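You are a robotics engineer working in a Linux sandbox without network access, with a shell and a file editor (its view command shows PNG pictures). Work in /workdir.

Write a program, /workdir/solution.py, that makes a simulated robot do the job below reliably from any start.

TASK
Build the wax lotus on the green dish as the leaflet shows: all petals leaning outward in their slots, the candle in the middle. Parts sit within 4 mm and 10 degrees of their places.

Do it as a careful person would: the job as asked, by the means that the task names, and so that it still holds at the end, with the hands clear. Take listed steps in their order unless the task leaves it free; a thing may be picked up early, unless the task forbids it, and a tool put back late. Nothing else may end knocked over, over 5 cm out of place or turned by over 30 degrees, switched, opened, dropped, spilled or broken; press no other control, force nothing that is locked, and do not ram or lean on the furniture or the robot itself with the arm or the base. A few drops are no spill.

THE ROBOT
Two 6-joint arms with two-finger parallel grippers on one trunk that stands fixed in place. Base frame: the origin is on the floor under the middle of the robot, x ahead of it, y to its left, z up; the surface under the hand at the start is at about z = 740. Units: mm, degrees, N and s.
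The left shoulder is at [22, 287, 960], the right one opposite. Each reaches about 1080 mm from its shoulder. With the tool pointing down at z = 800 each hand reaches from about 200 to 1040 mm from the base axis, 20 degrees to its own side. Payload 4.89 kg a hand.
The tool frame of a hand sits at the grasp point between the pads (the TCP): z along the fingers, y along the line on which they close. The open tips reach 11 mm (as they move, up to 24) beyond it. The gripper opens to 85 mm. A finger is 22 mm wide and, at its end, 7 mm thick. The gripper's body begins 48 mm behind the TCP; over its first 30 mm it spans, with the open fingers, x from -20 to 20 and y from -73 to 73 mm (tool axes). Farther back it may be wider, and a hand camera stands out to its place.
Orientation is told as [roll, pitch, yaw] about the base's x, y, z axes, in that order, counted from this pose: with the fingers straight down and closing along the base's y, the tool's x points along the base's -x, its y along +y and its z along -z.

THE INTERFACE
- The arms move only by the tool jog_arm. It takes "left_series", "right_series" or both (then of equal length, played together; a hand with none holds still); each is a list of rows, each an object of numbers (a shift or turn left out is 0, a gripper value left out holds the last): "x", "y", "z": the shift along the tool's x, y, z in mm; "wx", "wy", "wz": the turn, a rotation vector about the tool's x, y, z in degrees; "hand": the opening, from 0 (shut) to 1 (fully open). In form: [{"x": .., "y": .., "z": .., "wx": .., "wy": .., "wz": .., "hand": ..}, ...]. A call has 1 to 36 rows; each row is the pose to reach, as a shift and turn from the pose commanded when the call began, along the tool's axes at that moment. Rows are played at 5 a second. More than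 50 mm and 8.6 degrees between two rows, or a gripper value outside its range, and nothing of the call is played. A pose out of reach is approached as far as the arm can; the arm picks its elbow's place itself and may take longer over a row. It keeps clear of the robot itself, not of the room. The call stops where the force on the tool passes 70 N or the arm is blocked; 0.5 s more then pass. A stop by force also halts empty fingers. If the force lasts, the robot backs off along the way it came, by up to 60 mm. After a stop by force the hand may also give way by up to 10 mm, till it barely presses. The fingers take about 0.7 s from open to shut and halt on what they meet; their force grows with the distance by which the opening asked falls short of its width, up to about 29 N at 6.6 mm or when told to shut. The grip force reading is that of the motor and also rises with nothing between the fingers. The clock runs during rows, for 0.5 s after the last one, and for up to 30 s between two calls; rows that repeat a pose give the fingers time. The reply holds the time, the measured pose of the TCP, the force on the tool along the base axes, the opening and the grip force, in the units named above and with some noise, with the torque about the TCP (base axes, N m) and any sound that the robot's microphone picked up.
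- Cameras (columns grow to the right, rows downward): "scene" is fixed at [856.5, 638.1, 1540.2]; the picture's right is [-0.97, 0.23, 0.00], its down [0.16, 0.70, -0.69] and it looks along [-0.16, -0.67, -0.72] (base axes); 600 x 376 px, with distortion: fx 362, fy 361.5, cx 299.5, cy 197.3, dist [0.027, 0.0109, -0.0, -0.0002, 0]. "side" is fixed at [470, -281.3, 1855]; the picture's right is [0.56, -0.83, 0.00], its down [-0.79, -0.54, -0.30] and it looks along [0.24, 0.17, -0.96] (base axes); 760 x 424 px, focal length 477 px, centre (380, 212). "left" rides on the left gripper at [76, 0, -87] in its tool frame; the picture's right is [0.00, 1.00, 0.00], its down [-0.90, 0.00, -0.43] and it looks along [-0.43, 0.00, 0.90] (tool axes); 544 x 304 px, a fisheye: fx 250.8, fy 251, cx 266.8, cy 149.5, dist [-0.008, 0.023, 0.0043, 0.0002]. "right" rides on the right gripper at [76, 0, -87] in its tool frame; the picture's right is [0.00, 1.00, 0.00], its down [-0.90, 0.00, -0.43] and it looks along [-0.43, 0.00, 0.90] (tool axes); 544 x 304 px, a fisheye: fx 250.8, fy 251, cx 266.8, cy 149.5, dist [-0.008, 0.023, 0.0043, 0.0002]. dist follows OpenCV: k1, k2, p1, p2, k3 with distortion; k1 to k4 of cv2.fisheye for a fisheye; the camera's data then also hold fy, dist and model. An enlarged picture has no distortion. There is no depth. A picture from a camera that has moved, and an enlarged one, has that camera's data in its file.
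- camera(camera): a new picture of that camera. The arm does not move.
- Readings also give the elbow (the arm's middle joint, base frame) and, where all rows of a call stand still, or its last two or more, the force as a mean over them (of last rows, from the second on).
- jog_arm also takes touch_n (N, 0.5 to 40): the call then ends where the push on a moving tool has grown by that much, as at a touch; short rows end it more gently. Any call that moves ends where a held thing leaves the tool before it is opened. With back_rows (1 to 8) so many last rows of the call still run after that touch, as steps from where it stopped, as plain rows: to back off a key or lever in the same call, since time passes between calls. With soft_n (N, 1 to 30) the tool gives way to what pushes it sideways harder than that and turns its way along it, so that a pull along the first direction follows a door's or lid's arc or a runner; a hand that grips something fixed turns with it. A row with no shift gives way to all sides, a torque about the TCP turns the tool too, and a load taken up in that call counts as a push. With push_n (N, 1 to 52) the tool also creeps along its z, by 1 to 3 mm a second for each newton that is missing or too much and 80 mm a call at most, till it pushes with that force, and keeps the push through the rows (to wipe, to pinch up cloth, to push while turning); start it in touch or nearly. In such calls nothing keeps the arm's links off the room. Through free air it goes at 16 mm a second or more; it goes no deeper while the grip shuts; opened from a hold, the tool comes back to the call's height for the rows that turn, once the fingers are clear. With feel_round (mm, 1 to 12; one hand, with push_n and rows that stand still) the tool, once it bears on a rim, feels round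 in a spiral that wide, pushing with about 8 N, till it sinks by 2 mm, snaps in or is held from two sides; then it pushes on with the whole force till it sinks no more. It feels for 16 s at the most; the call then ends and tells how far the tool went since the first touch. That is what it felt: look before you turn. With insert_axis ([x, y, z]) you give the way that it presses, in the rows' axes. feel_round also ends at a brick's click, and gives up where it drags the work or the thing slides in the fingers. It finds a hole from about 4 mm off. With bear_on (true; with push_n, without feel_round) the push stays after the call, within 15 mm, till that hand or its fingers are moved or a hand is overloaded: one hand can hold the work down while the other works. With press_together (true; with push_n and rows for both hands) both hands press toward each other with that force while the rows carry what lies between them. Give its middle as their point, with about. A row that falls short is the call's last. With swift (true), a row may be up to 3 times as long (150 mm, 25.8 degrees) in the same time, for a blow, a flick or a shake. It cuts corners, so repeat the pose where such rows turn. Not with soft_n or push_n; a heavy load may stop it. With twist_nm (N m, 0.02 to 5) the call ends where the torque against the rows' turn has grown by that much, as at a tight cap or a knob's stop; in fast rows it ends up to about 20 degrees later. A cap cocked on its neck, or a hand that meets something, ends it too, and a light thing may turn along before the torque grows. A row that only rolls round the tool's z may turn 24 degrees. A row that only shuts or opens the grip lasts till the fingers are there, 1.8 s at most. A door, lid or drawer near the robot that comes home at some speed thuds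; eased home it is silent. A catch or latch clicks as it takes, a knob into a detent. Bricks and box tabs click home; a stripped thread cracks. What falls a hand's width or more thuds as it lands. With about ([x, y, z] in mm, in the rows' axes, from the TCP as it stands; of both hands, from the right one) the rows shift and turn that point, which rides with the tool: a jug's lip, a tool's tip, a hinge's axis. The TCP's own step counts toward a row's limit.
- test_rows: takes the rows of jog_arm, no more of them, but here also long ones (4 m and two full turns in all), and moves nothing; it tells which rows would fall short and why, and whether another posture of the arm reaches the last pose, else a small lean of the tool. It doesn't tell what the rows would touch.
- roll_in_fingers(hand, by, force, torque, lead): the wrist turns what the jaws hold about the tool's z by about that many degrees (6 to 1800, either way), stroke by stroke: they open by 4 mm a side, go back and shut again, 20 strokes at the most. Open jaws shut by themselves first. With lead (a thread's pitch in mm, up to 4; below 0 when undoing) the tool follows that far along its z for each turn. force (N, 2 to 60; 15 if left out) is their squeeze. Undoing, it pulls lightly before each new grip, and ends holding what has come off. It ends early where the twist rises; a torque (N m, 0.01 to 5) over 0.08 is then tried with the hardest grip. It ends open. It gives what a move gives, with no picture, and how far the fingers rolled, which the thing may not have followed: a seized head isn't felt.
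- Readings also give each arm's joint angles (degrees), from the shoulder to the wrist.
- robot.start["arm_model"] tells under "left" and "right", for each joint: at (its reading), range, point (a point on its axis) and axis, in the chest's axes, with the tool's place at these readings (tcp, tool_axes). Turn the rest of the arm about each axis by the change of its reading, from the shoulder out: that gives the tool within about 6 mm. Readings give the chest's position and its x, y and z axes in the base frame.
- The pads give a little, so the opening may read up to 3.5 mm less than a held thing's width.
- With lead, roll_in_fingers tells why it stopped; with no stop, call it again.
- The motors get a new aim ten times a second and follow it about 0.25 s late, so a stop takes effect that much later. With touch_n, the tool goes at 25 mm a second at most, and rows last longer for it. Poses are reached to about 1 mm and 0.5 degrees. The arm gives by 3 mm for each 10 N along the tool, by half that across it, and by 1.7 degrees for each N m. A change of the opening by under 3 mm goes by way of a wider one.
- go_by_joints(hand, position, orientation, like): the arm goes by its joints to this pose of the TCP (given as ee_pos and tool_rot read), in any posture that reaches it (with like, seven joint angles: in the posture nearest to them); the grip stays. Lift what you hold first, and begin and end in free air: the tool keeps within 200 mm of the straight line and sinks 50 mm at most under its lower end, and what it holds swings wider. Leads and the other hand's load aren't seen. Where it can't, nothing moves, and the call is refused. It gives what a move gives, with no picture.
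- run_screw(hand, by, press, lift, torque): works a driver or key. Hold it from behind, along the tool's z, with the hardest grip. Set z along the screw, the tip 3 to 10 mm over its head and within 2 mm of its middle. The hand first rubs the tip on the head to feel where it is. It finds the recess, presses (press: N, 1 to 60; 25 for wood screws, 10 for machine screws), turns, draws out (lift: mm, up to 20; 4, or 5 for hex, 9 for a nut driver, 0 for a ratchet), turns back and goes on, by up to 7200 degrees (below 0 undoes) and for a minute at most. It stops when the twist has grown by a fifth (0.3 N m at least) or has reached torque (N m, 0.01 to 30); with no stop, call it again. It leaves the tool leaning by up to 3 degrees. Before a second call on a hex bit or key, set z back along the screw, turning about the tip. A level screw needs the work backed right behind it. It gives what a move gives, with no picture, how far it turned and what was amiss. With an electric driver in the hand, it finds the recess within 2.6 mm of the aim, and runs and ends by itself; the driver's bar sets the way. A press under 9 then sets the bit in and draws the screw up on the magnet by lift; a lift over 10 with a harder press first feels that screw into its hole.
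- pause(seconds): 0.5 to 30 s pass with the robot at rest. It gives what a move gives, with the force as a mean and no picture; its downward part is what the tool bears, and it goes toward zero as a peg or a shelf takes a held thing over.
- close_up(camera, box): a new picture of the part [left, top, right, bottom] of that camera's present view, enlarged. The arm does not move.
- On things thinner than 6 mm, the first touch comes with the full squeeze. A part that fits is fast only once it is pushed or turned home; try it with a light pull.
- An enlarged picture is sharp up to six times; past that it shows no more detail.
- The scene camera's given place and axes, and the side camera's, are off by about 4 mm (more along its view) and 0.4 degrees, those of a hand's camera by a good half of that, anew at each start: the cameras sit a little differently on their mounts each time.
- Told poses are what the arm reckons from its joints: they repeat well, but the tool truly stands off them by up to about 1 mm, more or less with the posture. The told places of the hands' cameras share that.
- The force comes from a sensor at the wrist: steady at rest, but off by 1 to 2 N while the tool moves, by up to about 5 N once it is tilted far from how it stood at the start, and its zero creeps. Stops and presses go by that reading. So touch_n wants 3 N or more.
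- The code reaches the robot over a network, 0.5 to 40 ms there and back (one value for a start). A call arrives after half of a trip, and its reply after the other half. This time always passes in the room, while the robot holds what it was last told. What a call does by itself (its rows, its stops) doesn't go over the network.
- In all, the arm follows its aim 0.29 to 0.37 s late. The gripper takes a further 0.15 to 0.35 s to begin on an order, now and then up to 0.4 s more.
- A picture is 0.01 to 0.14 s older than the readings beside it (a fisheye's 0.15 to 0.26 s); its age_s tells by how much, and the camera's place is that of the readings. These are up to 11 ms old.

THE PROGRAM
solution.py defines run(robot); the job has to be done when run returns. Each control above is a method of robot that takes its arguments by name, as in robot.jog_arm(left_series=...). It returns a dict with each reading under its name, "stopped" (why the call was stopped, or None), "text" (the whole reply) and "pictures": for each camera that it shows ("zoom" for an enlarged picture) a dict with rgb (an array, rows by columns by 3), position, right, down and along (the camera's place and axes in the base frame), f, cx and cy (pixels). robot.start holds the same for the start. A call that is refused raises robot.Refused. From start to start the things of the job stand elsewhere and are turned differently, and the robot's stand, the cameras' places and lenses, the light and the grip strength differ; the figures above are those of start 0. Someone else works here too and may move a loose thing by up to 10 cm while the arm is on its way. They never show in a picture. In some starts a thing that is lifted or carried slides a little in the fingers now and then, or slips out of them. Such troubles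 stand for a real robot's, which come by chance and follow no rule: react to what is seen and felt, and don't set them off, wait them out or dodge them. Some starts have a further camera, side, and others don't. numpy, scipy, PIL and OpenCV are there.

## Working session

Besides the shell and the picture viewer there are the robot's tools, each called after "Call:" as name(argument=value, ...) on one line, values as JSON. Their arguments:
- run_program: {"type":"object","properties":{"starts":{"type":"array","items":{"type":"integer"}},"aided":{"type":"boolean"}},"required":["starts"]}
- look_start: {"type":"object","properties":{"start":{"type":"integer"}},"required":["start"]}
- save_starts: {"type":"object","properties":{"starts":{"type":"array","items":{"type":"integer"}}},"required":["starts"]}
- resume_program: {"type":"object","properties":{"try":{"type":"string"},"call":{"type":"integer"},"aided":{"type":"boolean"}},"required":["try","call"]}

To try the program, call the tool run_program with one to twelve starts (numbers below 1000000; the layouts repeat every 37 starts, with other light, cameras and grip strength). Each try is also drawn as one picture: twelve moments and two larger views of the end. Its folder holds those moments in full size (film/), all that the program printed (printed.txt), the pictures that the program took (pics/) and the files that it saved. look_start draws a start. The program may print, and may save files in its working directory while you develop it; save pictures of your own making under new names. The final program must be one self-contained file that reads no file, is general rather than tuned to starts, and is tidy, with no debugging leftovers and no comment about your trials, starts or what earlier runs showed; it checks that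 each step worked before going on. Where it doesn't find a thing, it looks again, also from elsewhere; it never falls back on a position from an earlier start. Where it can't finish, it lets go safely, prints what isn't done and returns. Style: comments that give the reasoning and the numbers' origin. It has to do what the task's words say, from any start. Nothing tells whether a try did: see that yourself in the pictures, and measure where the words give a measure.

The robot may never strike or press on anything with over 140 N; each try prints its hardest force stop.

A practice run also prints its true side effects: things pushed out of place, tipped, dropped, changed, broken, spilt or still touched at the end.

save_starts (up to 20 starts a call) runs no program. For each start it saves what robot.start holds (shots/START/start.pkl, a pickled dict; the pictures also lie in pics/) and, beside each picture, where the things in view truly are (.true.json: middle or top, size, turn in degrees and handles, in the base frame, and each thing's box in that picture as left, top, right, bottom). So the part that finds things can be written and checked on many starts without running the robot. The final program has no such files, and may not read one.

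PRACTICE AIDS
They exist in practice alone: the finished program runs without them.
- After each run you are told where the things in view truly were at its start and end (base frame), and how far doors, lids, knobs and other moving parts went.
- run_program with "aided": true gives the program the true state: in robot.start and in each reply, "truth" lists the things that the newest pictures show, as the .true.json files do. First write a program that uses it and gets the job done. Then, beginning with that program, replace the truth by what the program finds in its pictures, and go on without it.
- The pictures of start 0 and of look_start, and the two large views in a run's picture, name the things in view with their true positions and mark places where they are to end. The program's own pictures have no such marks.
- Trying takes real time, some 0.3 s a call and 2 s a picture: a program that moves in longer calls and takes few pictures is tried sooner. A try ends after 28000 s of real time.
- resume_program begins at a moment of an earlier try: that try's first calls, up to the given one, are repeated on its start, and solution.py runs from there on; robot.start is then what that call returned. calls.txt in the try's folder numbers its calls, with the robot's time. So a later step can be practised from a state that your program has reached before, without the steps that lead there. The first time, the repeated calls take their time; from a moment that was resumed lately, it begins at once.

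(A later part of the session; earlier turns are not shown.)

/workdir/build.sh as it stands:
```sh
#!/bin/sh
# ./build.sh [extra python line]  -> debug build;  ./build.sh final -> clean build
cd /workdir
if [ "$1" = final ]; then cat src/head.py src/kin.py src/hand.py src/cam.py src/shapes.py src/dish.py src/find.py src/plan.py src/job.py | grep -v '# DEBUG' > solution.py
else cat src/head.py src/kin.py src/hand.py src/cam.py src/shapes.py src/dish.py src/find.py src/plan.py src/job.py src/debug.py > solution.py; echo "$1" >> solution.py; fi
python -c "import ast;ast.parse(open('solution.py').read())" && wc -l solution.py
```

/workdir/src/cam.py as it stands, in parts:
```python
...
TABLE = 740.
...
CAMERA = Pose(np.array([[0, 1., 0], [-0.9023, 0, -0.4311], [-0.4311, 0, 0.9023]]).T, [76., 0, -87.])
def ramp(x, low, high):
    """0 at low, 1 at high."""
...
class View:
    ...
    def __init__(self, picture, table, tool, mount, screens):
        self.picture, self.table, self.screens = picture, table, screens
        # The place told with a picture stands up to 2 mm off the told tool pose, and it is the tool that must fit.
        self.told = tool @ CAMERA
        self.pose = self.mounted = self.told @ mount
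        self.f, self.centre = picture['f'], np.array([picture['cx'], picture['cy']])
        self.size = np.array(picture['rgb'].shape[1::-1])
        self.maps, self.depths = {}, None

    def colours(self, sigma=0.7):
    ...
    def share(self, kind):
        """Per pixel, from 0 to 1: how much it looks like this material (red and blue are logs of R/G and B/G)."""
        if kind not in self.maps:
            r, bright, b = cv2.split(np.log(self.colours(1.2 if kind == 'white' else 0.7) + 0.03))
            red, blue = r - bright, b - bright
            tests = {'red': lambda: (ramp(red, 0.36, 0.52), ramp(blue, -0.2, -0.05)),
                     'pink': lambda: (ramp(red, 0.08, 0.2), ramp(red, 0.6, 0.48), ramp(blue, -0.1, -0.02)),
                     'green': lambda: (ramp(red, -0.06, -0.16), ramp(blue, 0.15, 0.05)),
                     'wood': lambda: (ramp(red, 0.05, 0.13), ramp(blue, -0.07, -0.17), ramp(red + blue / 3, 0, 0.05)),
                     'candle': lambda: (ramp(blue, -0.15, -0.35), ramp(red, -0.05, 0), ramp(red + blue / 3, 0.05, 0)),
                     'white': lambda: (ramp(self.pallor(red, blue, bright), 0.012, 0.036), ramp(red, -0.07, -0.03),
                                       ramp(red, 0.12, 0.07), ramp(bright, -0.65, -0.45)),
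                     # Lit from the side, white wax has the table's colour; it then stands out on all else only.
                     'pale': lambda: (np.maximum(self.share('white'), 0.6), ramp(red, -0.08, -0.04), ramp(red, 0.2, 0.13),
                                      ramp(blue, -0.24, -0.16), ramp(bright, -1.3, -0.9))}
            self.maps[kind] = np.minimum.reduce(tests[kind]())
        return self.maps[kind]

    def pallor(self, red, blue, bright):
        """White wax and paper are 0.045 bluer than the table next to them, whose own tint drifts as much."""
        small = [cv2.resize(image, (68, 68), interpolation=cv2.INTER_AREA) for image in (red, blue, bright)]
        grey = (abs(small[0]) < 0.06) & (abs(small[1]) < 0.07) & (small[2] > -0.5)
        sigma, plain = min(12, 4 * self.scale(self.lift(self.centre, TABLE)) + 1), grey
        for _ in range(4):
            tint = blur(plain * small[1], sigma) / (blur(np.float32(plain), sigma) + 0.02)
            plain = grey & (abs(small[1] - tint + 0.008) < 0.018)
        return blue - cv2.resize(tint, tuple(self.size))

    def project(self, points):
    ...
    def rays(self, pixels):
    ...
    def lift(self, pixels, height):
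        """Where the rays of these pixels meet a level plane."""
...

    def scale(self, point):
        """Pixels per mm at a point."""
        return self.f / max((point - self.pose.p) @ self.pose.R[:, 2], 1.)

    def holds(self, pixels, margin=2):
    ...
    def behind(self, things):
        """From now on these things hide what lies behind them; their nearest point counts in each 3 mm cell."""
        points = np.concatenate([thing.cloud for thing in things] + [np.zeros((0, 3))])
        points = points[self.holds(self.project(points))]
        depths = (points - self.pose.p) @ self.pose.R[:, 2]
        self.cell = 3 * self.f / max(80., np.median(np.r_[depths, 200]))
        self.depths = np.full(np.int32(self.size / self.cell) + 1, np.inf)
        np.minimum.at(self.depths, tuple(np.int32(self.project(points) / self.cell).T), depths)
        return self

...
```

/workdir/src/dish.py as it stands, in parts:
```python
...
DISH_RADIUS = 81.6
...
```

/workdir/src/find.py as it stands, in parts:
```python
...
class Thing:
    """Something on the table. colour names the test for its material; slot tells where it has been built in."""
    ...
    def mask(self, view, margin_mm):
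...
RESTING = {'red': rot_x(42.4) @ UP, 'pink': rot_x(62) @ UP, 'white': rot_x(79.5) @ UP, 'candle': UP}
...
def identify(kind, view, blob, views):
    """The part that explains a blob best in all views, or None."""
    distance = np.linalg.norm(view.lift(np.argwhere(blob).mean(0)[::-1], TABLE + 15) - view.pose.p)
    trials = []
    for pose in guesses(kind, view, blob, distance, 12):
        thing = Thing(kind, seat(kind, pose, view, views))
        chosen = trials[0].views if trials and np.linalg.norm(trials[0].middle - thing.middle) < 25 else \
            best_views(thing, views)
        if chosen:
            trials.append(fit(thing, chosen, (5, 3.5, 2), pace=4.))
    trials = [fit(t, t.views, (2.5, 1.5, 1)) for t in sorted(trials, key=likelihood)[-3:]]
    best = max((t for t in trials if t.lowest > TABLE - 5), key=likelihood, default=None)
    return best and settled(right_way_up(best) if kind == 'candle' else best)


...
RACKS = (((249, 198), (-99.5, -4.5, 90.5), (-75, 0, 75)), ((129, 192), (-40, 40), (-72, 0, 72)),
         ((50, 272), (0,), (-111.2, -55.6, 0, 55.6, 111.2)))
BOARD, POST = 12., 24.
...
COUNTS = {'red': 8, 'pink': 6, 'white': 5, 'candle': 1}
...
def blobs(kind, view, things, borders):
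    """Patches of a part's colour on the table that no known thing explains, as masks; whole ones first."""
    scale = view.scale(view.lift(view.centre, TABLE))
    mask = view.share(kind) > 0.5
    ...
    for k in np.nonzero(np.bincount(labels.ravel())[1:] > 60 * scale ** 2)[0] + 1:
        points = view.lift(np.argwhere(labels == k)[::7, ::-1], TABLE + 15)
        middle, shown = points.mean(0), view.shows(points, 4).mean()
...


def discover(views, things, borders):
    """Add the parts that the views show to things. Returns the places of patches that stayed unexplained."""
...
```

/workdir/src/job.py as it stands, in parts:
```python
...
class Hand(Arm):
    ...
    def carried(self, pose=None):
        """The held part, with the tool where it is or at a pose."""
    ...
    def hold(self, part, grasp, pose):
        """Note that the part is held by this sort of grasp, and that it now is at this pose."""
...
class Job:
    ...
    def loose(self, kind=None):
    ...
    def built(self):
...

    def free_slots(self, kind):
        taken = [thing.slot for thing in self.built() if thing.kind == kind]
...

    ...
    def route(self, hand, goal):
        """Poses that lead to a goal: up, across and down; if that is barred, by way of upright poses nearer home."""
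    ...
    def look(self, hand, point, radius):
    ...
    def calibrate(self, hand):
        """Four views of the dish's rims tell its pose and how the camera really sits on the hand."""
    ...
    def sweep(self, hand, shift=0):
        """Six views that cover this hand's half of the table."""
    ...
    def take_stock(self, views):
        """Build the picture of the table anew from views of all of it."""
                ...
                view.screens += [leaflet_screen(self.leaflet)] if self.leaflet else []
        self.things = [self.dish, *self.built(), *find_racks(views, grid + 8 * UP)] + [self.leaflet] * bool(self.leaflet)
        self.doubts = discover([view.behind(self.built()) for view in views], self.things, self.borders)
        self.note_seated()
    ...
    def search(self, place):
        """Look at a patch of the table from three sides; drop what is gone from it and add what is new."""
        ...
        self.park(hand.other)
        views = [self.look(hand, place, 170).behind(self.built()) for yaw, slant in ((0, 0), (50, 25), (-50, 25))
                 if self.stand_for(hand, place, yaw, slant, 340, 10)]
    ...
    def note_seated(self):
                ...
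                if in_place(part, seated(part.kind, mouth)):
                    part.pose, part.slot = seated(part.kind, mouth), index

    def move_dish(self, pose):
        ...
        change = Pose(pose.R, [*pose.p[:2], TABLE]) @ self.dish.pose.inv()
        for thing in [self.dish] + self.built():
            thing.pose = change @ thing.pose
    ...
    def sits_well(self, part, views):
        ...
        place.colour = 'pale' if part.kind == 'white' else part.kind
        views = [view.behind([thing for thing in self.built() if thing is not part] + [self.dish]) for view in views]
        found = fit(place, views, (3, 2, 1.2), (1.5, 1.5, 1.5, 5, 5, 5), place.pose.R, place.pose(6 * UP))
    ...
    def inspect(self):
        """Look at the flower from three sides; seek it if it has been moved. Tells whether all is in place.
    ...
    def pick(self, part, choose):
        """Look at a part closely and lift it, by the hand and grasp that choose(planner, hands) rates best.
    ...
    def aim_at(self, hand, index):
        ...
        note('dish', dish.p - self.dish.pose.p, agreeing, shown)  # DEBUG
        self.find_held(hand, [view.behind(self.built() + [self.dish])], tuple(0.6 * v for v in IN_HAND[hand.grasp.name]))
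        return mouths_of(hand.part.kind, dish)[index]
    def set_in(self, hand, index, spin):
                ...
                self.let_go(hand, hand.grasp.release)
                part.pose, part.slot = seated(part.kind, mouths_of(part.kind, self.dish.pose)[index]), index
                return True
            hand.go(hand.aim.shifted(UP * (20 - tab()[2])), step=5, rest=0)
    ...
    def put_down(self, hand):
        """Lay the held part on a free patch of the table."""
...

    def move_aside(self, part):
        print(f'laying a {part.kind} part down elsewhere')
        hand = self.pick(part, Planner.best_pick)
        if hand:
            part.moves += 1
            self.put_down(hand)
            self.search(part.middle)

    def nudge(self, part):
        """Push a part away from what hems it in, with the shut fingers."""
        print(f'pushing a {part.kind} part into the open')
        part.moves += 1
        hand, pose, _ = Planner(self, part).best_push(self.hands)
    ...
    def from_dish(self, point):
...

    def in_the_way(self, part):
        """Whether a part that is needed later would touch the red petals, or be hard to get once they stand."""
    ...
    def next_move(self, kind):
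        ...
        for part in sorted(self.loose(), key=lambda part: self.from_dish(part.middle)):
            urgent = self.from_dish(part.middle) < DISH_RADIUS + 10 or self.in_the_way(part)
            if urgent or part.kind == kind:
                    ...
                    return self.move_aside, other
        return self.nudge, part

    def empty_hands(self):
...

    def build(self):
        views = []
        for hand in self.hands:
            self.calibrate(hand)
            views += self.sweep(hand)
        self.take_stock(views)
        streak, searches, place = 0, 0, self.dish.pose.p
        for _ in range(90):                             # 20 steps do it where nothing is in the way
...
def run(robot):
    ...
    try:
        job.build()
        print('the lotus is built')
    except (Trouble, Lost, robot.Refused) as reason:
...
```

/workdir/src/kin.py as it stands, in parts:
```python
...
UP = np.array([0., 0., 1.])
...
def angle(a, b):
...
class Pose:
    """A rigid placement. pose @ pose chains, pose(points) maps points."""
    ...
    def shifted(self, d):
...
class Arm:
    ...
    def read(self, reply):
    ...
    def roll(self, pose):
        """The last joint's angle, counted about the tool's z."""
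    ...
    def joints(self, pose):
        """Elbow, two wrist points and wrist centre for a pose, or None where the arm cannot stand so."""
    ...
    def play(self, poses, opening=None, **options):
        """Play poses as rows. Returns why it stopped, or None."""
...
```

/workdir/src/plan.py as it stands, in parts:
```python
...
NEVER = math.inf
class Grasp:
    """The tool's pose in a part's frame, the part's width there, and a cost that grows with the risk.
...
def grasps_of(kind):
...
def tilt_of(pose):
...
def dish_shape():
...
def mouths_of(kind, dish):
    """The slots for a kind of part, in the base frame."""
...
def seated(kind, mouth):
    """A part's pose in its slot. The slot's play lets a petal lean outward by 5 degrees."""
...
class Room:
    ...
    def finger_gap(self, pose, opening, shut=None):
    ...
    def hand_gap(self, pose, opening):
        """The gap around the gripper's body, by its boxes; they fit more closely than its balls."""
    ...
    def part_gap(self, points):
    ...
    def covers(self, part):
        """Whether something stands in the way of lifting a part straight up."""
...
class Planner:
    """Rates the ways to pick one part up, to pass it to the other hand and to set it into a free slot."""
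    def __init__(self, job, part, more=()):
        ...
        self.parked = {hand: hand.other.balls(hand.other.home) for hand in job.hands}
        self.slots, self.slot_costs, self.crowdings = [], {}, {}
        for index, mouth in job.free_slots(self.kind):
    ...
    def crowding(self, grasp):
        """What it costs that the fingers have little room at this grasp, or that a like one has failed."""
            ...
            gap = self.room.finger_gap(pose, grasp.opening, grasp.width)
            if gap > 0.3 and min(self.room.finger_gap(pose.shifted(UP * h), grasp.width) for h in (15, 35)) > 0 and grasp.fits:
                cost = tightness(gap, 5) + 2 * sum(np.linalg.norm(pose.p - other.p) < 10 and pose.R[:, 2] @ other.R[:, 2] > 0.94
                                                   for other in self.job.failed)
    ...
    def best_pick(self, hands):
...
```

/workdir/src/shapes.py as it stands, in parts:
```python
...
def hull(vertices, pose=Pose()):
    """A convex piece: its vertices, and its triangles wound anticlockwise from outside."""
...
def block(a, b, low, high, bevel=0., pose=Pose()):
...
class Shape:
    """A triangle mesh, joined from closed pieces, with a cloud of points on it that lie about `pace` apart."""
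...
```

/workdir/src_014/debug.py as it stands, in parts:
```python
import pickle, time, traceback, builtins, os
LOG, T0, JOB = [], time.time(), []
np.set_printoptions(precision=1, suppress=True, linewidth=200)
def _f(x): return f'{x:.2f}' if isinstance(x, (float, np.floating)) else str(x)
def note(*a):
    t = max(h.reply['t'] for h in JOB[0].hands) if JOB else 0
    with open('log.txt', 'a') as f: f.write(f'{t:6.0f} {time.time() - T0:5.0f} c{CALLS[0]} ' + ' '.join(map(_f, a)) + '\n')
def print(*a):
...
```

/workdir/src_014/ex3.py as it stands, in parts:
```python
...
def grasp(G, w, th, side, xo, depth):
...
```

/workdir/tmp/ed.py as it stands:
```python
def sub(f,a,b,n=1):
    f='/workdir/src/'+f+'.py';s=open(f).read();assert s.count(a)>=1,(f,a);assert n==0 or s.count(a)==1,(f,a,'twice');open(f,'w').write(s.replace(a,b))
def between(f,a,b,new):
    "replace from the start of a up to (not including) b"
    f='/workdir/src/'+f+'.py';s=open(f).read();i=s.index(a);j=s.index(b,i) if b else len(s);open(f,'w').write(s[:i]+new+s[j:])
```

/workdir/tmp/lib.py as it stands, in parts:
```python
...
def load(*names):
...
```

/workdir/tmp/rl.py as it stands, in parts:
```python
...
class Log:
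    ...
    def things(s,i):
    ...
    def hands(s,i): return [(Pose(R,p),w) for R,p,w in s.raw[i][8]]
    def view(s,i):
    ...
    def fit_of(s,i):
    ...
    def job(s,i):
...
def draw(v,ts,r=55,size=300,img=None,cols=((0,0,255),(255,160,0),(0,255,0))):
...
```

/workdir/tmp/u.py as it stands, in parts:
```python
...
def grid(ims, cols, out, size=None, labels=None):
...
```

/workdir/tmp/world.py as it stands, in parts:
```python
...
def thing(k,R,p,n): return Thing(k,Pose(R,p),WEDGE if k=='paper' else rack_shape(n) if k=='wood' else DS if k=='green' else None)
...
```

```bash
cd /workdir/tmp && cat > e5.py <<'E'
from ed import *
sub('cam','''    def scale(self, point):''','''    def meet(self, pixels):
        """Where the rays of these pixels meet a part that lies on the table or on the things behind it."""
        depths = (self.lift(pixels, TABLE + 15) - self.pose.p) @ self.pose.R[:, 2]
        if self.depths is not None:
            depths = np.minimum(depths, self.depths[tuple(np.int32(pixels / self.cell).T)] - 4)
        return self.pose.p + self.rays(pixels) * depths[:, None]

    def scale(self, point):''')
sub('find',"points = view.lift(np.argwhere(labels == k)[::7, ::-1], TABLE + 15)","points = view.meet(np.argwhere(labels == k)[::7, ::-1])")
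sub('find',"np.linalg.norm(view.lift(np.argwhere(blob).mean(0)[::-1], TABLE + 15) - view.pose.p)","np.linalg.norm(view.meet(np.argwhere(blob)[::7, ::-1]).mean(0) - view.pose.p)")
sub('plan',"""            if gap > 0.3 and min(self.room.finger_gap(pose.shifted(UP * h), grasp.width) for h in (15, 35)) > 0 and grasp.fits:
""","""            above = (self.room.finger_gap(pose.shifted(UP * h), grasp.width) for h in (15, 35))
            if gap > 0.3 - self.give and all(room > -self.give for room in above) and grasp.fits:
""")
sub('plan',"        self.slots, self.slot_costs,","""        # Where a part has fallen into the flower, the fingers have to count on the other petals' play.
        self.give = 3.5 * (bool(job.built()) and job.from_dish(part.middle) < DISH_RADIUS + 10)
        self.slots, self.slot_costs,""")
sub('debug',"def note(*a):\n","def note(*a):\n    LIBC.malloc_trim(0)\n")
sub('debug',"LOG, T0, JOB =","import ctypes; LIBC = ctypes.CDLL(None)\nLOG, T0, JOB =")
E
python e5.py; cd ..; cat > tmp/t_r2.py <<'E'
from rl import *
for run,i in (('016_start16',459),('016_start16',484),('016_start17',194),('016_start14',244),('016_start0',275),('016_start3',166)):
    L=Log(run);job=L.job(i);job.things=[t for t in job.things if t.kind not in COUNTS or t.slot is not None or job.from_dish(t.middle)>100];n=len(job.things)
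    views=[L.view(k).behind(job.built()) for k in range(i,i+3)];t0=time.time()
    d=discover(views,job.things,job.borders)
    print(run,i,len(job.built()),[(t.kind,t.middle-job.dish.pose.p) for t in job.things[n:]],'doubts',[(k,p-job.dish.pose.p) for k,p in d],round(time.time()-t0))
    for t in job.things[n:]:
        P=Planner(job,t);c,h,gr=P.best_pick(job.hands);print('   ',c,gr and gr.name,P.room.covers(t))
E
timeout 550 python tmp/t_r2.py
```

```text
016_start16 459 17 [] doubts [('white', array([-38.3,  29.3,  57.3]))] 1
016_start16 484 17 [] doubts [] 0
016_start17 194 16 [('white', array([-25.6, -13.8,  48. ]))] doubts [] 1
    inf None True
016_start14 244 18 [('white', array([ -0.9, -34.3,  47.4]))] doubts [] 1
    inf None True
016_start0 275 20 [] doubts [] 0
016_start3 166 15 [] doubts [] 0
```

```bash
cd /workdir && cat > tmp/t_f.py <<'E'
from rl import *
ims=[];labs=[]
for run,ids in (('016_start16',(459,460,461,484)),):
    L=Log(run)
    for im in (None,'white','pale'):
      for i in ids:
        v=L.view(i);job=L.job(i)
        c=Thing('candle',Pose(p=job.dish.pose.p+[0,0,10]))
        ims.append(draw(v,[c],r=110,size=380,img=im and v.share(im),cols=((0,255,0),)));labs.append(f'{run} {i}')
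grid(ims,4,'/workdir/tmp/o.png',labels=labs)
E
python tmp/t_f.py
```

```text
(no output)
```

View /workdir/tmp/o.png

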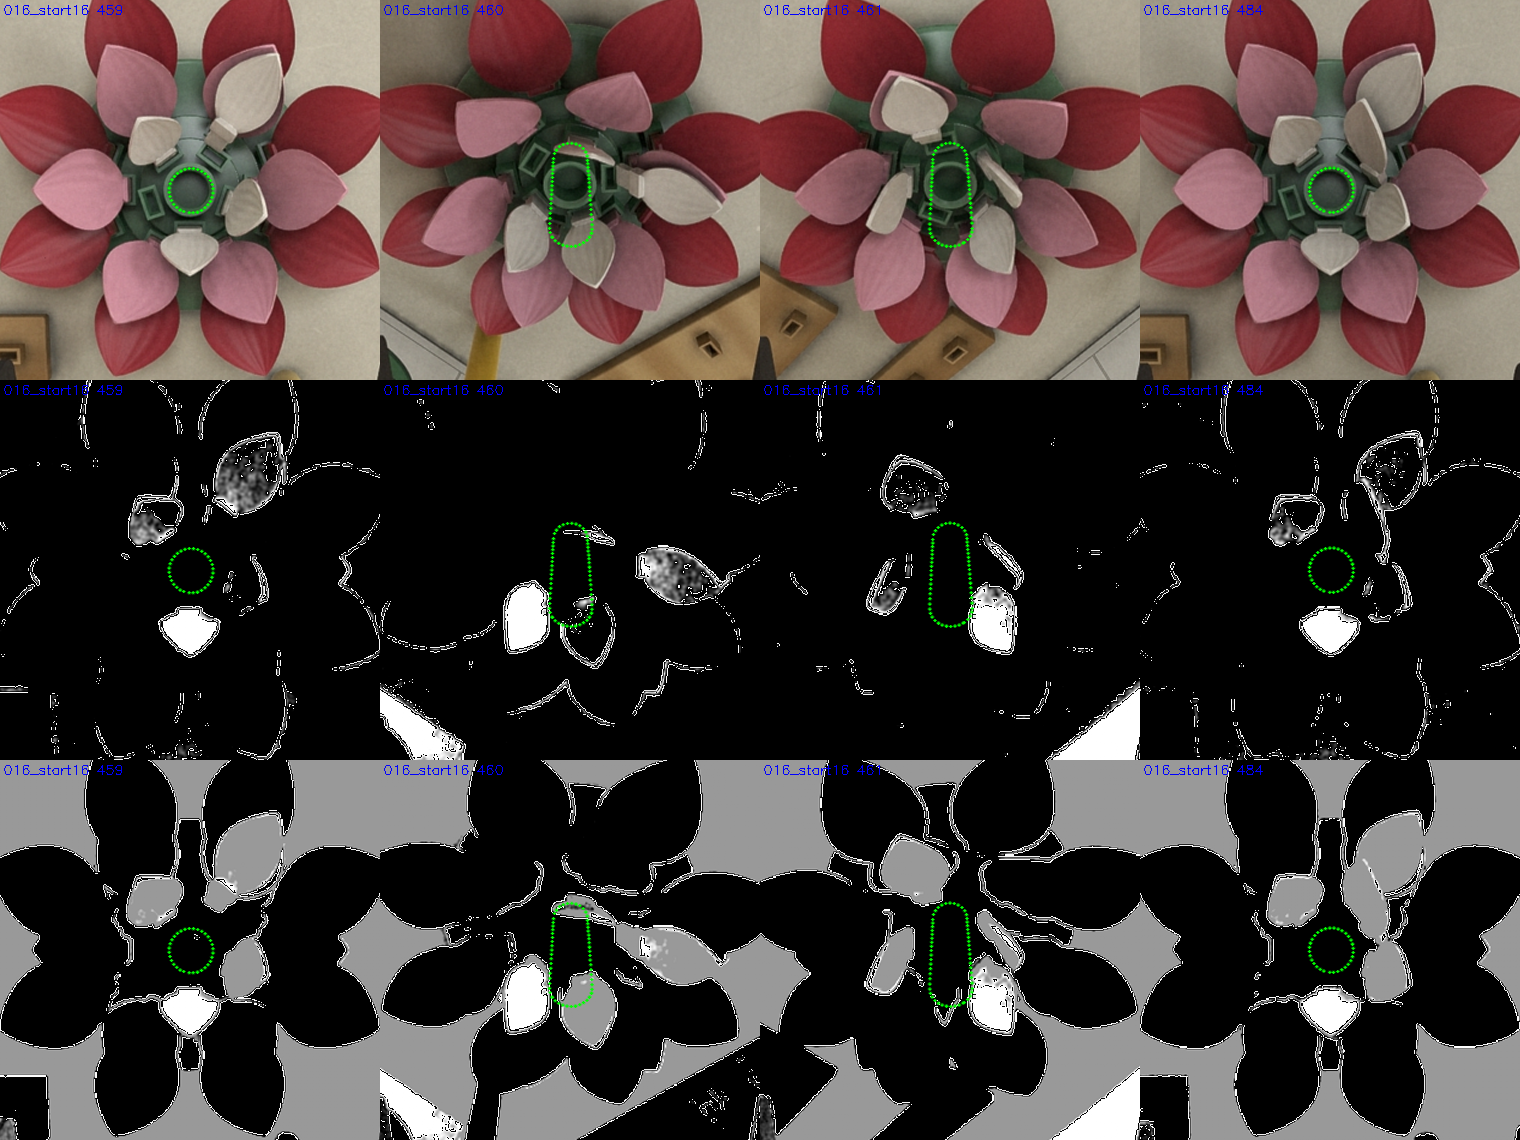

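```bash
cd /workdir/tmp && cat > e6.py <<'E'
from ed import *
sub('cam',"self.maps, self.depths = {}, None","self.maps, self.depths, self.flower = {}, None, []")
between('cam',"            r, bright, b = cv2.split","    def pallor",'''            r, bright, b = cv2.split(np.log(self.colours(1.2 if kind == 'bluish' else 0.7) + 0.03))
            red, blue = r - bright, b - bright
            tests = {'red': lambda: (ramp(red, 0.36, 0.52), ramp(blue, -0.2, -0.05)),
                     'pink': lambda: (ramp(red, 0.08, 0.2), ramp(red, 0.6, 0.48), ramp(blue, -0.1, -0.02)),
                     'green': lambda: (ramp(red, -0.06, -0.16), ramp(blue, 0.15, 0.05)),
                     'wood': lambda: (ramp(red, 0.05, 0.13), ramp(blue, -0.07, -0.17), ramp(red + blue / 3, 0, 0.05)),
                     'candle': lambda: (ramp(blue, -0.15, -0.35), ramp(red, -0.05, 0), ramp(red + blue / 3, 0.05, 0)),
                     'bluish': lambda: (ramp(self.pallor(red, blue, bright), 0.012, 0.036), ramp(red, -0.07, -0.03),
                                        ramp(red, 0.12, 0.07), ramp(bright, -0.65, -0.45)),
                     # Lit from the side, white wax has the table's colour; it then stands out on all else only.
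                     'pale': lambda: (np.maximum(self.share('bluish'), 0.6), ramp(red, -0.08, -0.04),
                                      ramp(red, 0.2, 0.13), ramp(blue, -0.24, -0.16), ramp(bright, -1.3, -0.9)),
                     'white': lambda: (np.maximum(self.share('bluish'), self.pale_on_flower()),)}
            self.maps[kind] = np.minimum.reduce(tests[kind]())
        return self.maps[kind]

    def pale_on_flower(self):
        """What is pale 4 mm or more inside the flower's outline cannot be the table."""
        if not self.flower:
            return np.float32(0)
        outline = np.uint8(np.any([thing.mask(self, 0) for thing in self.flower], 0))
        size = 2 * round(4 * self.scale(self.flower[0].middle)) + 1
        return cv2.erode(outline, np.ones((size, size))) * ramp(self.share('pale'), 0, 0.6)

''')
sub('cam',"""        points = points[self.holds(self.project(points))]
""","""        points = points[self.holds(self.project(points))]
        self.flower = [thing for thing in things if (thing.slot is not None or thing.kind == 'green')
                       and self.holds(self.project(thing.cloud)).any()]
        self.maps.pop('white', None)
""")
sub('job',"self.doubts = discover([view.behind(self.built()) for view in views]","self.doubts = discover([view.behind(self.flower()) for view in views]")
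sub('job',"views = [self.look(hand, place, 170).behind(self.built())","views = [self.look(hand, place, 170).behind(self.flower())")
sub('job',"view.behind(self.built() + [self.dish])","view.behind(self.flower())")
sub('job',"view.behind([thing for thing in self.built() if thing is not part] + [self.dish])","view.behind([thing for thing in self.flower() if thing is not part])")
sub('job',"    def free_slots(self","""    def flower(self):
        return [self.dish] + self.built()

    def free_slots(self""")
sub('job',"for thing in [self.dish] + self.built():","for thing in self.flower():")
sub('job',"self.things = [self.dish, *self.built(), *find_racks","self.things = [*self.flower(), *find_racks")
E
python e6.py; cd ..; sed -i 's/behind(job.built())/behind(job.flower())/' tmp/t_r2.py; cat >> tmp/t_r2.py <<'E'
        if c==NEVER:
            for gr in sorted(grasps_of('white'),key=lambda gr:P.crowding(gr)+gr.cost if tilt_of(t.pose@gr.pose)<58 else 99)[:4]:
                pose=t.pose@gr.pose;print('      ',gr.name,round(gr.cost,1),P.crowding(gr),round(tilt_of(pose)),[round(P.room.hand_gap(t.pose@w.pose,w.opening),1) for w in gr.both_ways],[h.joints(t.pose@w.pose) is not None for h in job.hands for w in gr.both_ways])
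E
timeout 550 python tmp/t_r2.py
```

```text
016_start16 459 17 [('white', array([-44.4,  27.3,  67. ]))] doubts [] 1
    8.198614400965665 edges False
016_start16 484 17 [('white', array([-21.8,  22.8,  58.5])), ('white', array([-44.3,  27.1,  67. ]))] doubts [] 2
    7.407013210495513 side True
    8.339809909364176 edges True
016_start17 194 16 [('white', array([-25.6, -13.8,  48. ]))] doubts [] 1
    inf None True
       collar 4.2 3.613568521006462 19 [-0.1, -0.1] [True, True, True, True]
       collar 3.0 5.382107013530334 24 [-6.2, -6.2] [True, True, True, True]
       collar 4.2 4.234137064384315 27 [-6.0, -6.0] [True, True, True, True]
       collar 2.5 6.037747448160458 27 [-6.8, -6.8] [True, True, True, True]
016_start14 244 18 [('white', array([ -0.9, -34.3,  47.5]))] doubts [] 1
    inf None True
       edges 1.2 7.078414235534639 37 [-17.5, -17.5] [True, True, False, True]
       edges 1.2 7.314700898973683 37 [-15.8, -15.8] [True, True, False, True]
       edges 1.2 7.322595063214939 45 [-11.9, -11.9] [True, True, True, True]
       edges 1.2 7.322595063214999 45 [-13.7, -13.7] [True, True, True, True]
016_start0 275 20 [] doubts [] 0
016_start3 166 15 [] doubts [] 0
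```

```bash
cd /workdir/tmp && cat > e7.py <<'E'
from ed import *
sub('job',"    def in_the_way(self, part):",'''    def in_flower(self, part):
        """Whether a part is on the dish, or under the red petals' eaves and has withstood all attempts."""
        return self.from_dish(part.middle) < (DISH_RADIUS + 10 if part.moves < 4 else 150)

    def in_the_way(self, part):''')
sub('job',"urgent = self.from_dish(part.middle) < DISH_RADIUS + 10 or","urgent = self.in_flower(part) or")
sub('job',"        return self.nudge, part\n","""        if self.in_flower(part) and self.built():
            # There is no room to push in the flower, so that is taken apart, in the reverse order of building.
            order = lambda other: (-list(COUNTS).index(other.kind), other.moves, room.part_gap(other.cloud))
            return self.move_aside, min(self.built(), key=order)
        return self.nudge, part
""")
sub('plan',"(bool(job.built()) and job.from_dish(part.middle) < DISH_RADIUS + 10)","(bool(job.built()) and job.in_flower(part))")
between('job',"    def move_aside(self","    def nudge(self",'''    def move_aside(self, part):
        print(f'laying a {part.kind} part down elsewhere')
        stirs_flower = self.in_flower(part)
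        hand = self.pick(part, Planner.best_pick)
        if hand:
            part.moves += 1
            self.put_down(hand)
            self.search(part.middle)
            if stirs_flower:
                self.search(self.dish.pose.p)

''')
sub('job','''    def build(self):
        views = []
        for hand in self.hands:
            self.calibrate(hand)
            views += self.sweep(hand)
        self.take_stock(views)
''','''    def first_look(self):
        views = []
        for hand in self.hands:
            self.calibrate(hand)
            views += self.sweep(hand)
        self.take_stock(views)

    def build(self):
''')
sub('job',"        job.build()\n","        job.first_look()\n        job.build()\n")
sub('job',"""                    part.pose, part.slot = seated(part.kind, mouth), index
""","""                    part.pose, part.slot, part.moves = seated(part.kind, mouth), index, 0
""")
sub('job',"""                part.pose, part.slot = seated(part.kind, mouths_of(part.kind, self.dish.pose)[index]), index
""","""                part.pose = seated(part.kind, mouths_of(part.kind, self.dish.pose)[index])
                part.slot, part.moves = index, 0
""")
open('/workdir/src/debug.py','a').write('''def resume(blob):
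    import base64
    S = pickle.loads(base64.b64decode(blob))
    def first_look(self):
        for h in self.hands:
            h.table, m, h.offset = S[h.side]; h.mount = Pose(*m); h.read(h.reply); h.aim = h.pose; h.opening = h.width
        self.borders = S['borders']
        for k, R, p, slot, n in S['things']:
            shape = None
            if k == 'green': shape = dish_shape()
            if k == 'paper': shape = Shape(8., hull([[x - 32, y, z] for y in (-213, 213) for x, z in ((0, 0), (138, 284), (145, 284), (145, 0))]))
            if k == 'wood':
                shape = [s for (l, w), xs, ys in RACKS for s in [Shape(3.5, block(l / 2, w / 2, 0, BOARD, .8), *[block(5.6, 9.5, BOARD, POST, pose=Pose(p=[x, y, 0])) for x in xs for y in ys])] if len(s.vertices) == n][0]
            t = Thing(k, Pose(R, p), shape); t.slot = slot; self.things.append(t)
            if k == 'green': self.dish = t
            if k == 'paper': self.leaflet = t
        self.inspect(); self.search(self.dish.pose.p)
    Job.first_look = first_look
''')
E
python e7.py; cat > state.py <<'E'
# python tmp/state.py RUN VIEW -> prints the extra build line that restores the job's state of that view (for resume_program)
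import pickle,sys,base64
S={};n=int(sys.argv[2])
with open(f'/workdir/runs/{sys.argv[1]}/log.pkl','rb') as f:
    while True:
        e=pickle.load(f)
        if e[0]!='view': continue
        S[e[2]]=(e[5],e[6],e[7]);S['things']=e[9];S['borders']=e[10]
        if e[1]==n: break
print(f'resume({base64.b64encode(pickle.dumps(S)).decode()!r})')
E
cd ..; ./build.sh; cat > tmp/t_show.py <<'E'
# dry run of show(): poses only
from rl import *
for run,i in (('016_start3',163),('016_start14',181),('016_start0',38),('016_start0',272),('016_start0',152),('016_start16',423)):
    L=Log(run);job=L.job(i);f=L.fit_of(i);side=L.raw[i][2]
    for h,(p,w) in zip(job.hands,L.hands(i)): h.pose=h.aim=p;h.width=w
    hand=job.hands[side=='left'];part=min(job.loose(f[2]),key=lambda t:np.linalg.norm(t.middle-job.dish.pose.p-MEETING))
    hand.hold(part,Grasp(f[2],'tip',Pose(),5,9),Pose(*f[5]))
    def travel(h,goal,**k):
        n=len(job.route(h,goal));h.pose=h.aim=goal;print('  ',h.side,n,goal.p,round(h.roll(goal)),end='')
    job.travel=travel
    def mh(h):
        c=h.carried();eye=h.other.pose(CAMERA.p);print(' face',round(angle(c.pose.R@RESTING[c.kind],eye-c.middle)),len(job.route(h.other,h.other.home)))
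    job.measure_held=mh
    job.show(hand)
E
timeout 300 python tmp/t_show.py
```

```text
2233 solution.py
   left 3 [550.4 -14.1 929.4] -19   right 3 [ 550.6 -137.   982.1] -7 face 22 3
   right 3 [451.4 -25.8 929.5] 16   left 3 [451.   97.2 982.1] -1 face 22 3
   right 3 [ 551.7 -117.4  919.4] -93   left 3 [550.8  -3.2 982.1] -18 face 133 3
   right 3 [ 550.5 -130.9  935.5] -96   left 3 [550.8  -3.2 982.1] -18 face 99 3
   right 3 [ 550.3 -108.3  922.5] -91   left 3 [550.8  -3.2 982.1] -18 face 120 3
   right 3 [400.4 -75.8 930. ] 6   left 3 [401.   47.5 982.1] -13 face 22 3
```

```bash
cd /workdir; ls; wc -l src/* solution.py; free -m
```

```text
build.sh
pics
runs
shots
solution.py
src
src_014
start0
tmp
    64 src/base.py
   173 src/cam.py
    71 src/debug.py
   127 src/dish.py
    17 src/ex1.py
    20 src/ex2.py
    54 src/ex3.py
    33 src/ex4.py
    29 src/ex5.py
    27 src/ex6.py
    53 src/ex7.py
    25 src/ex8.py
    28 src/exlib.py
    53 src/exp_ins.py
   349 src/find.py
    54 src/hand.py
    12 src/head.py
   759 src/job.py
   187 src/kin.py
   371 src/plan.py
   129 src/shapes.py
  2233 solution.py
  4868 total
               total        used        free      shared  buff/cache   available
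Mem:            3984         359        2700          13        1155        3625
Swap:              0           0           0
```

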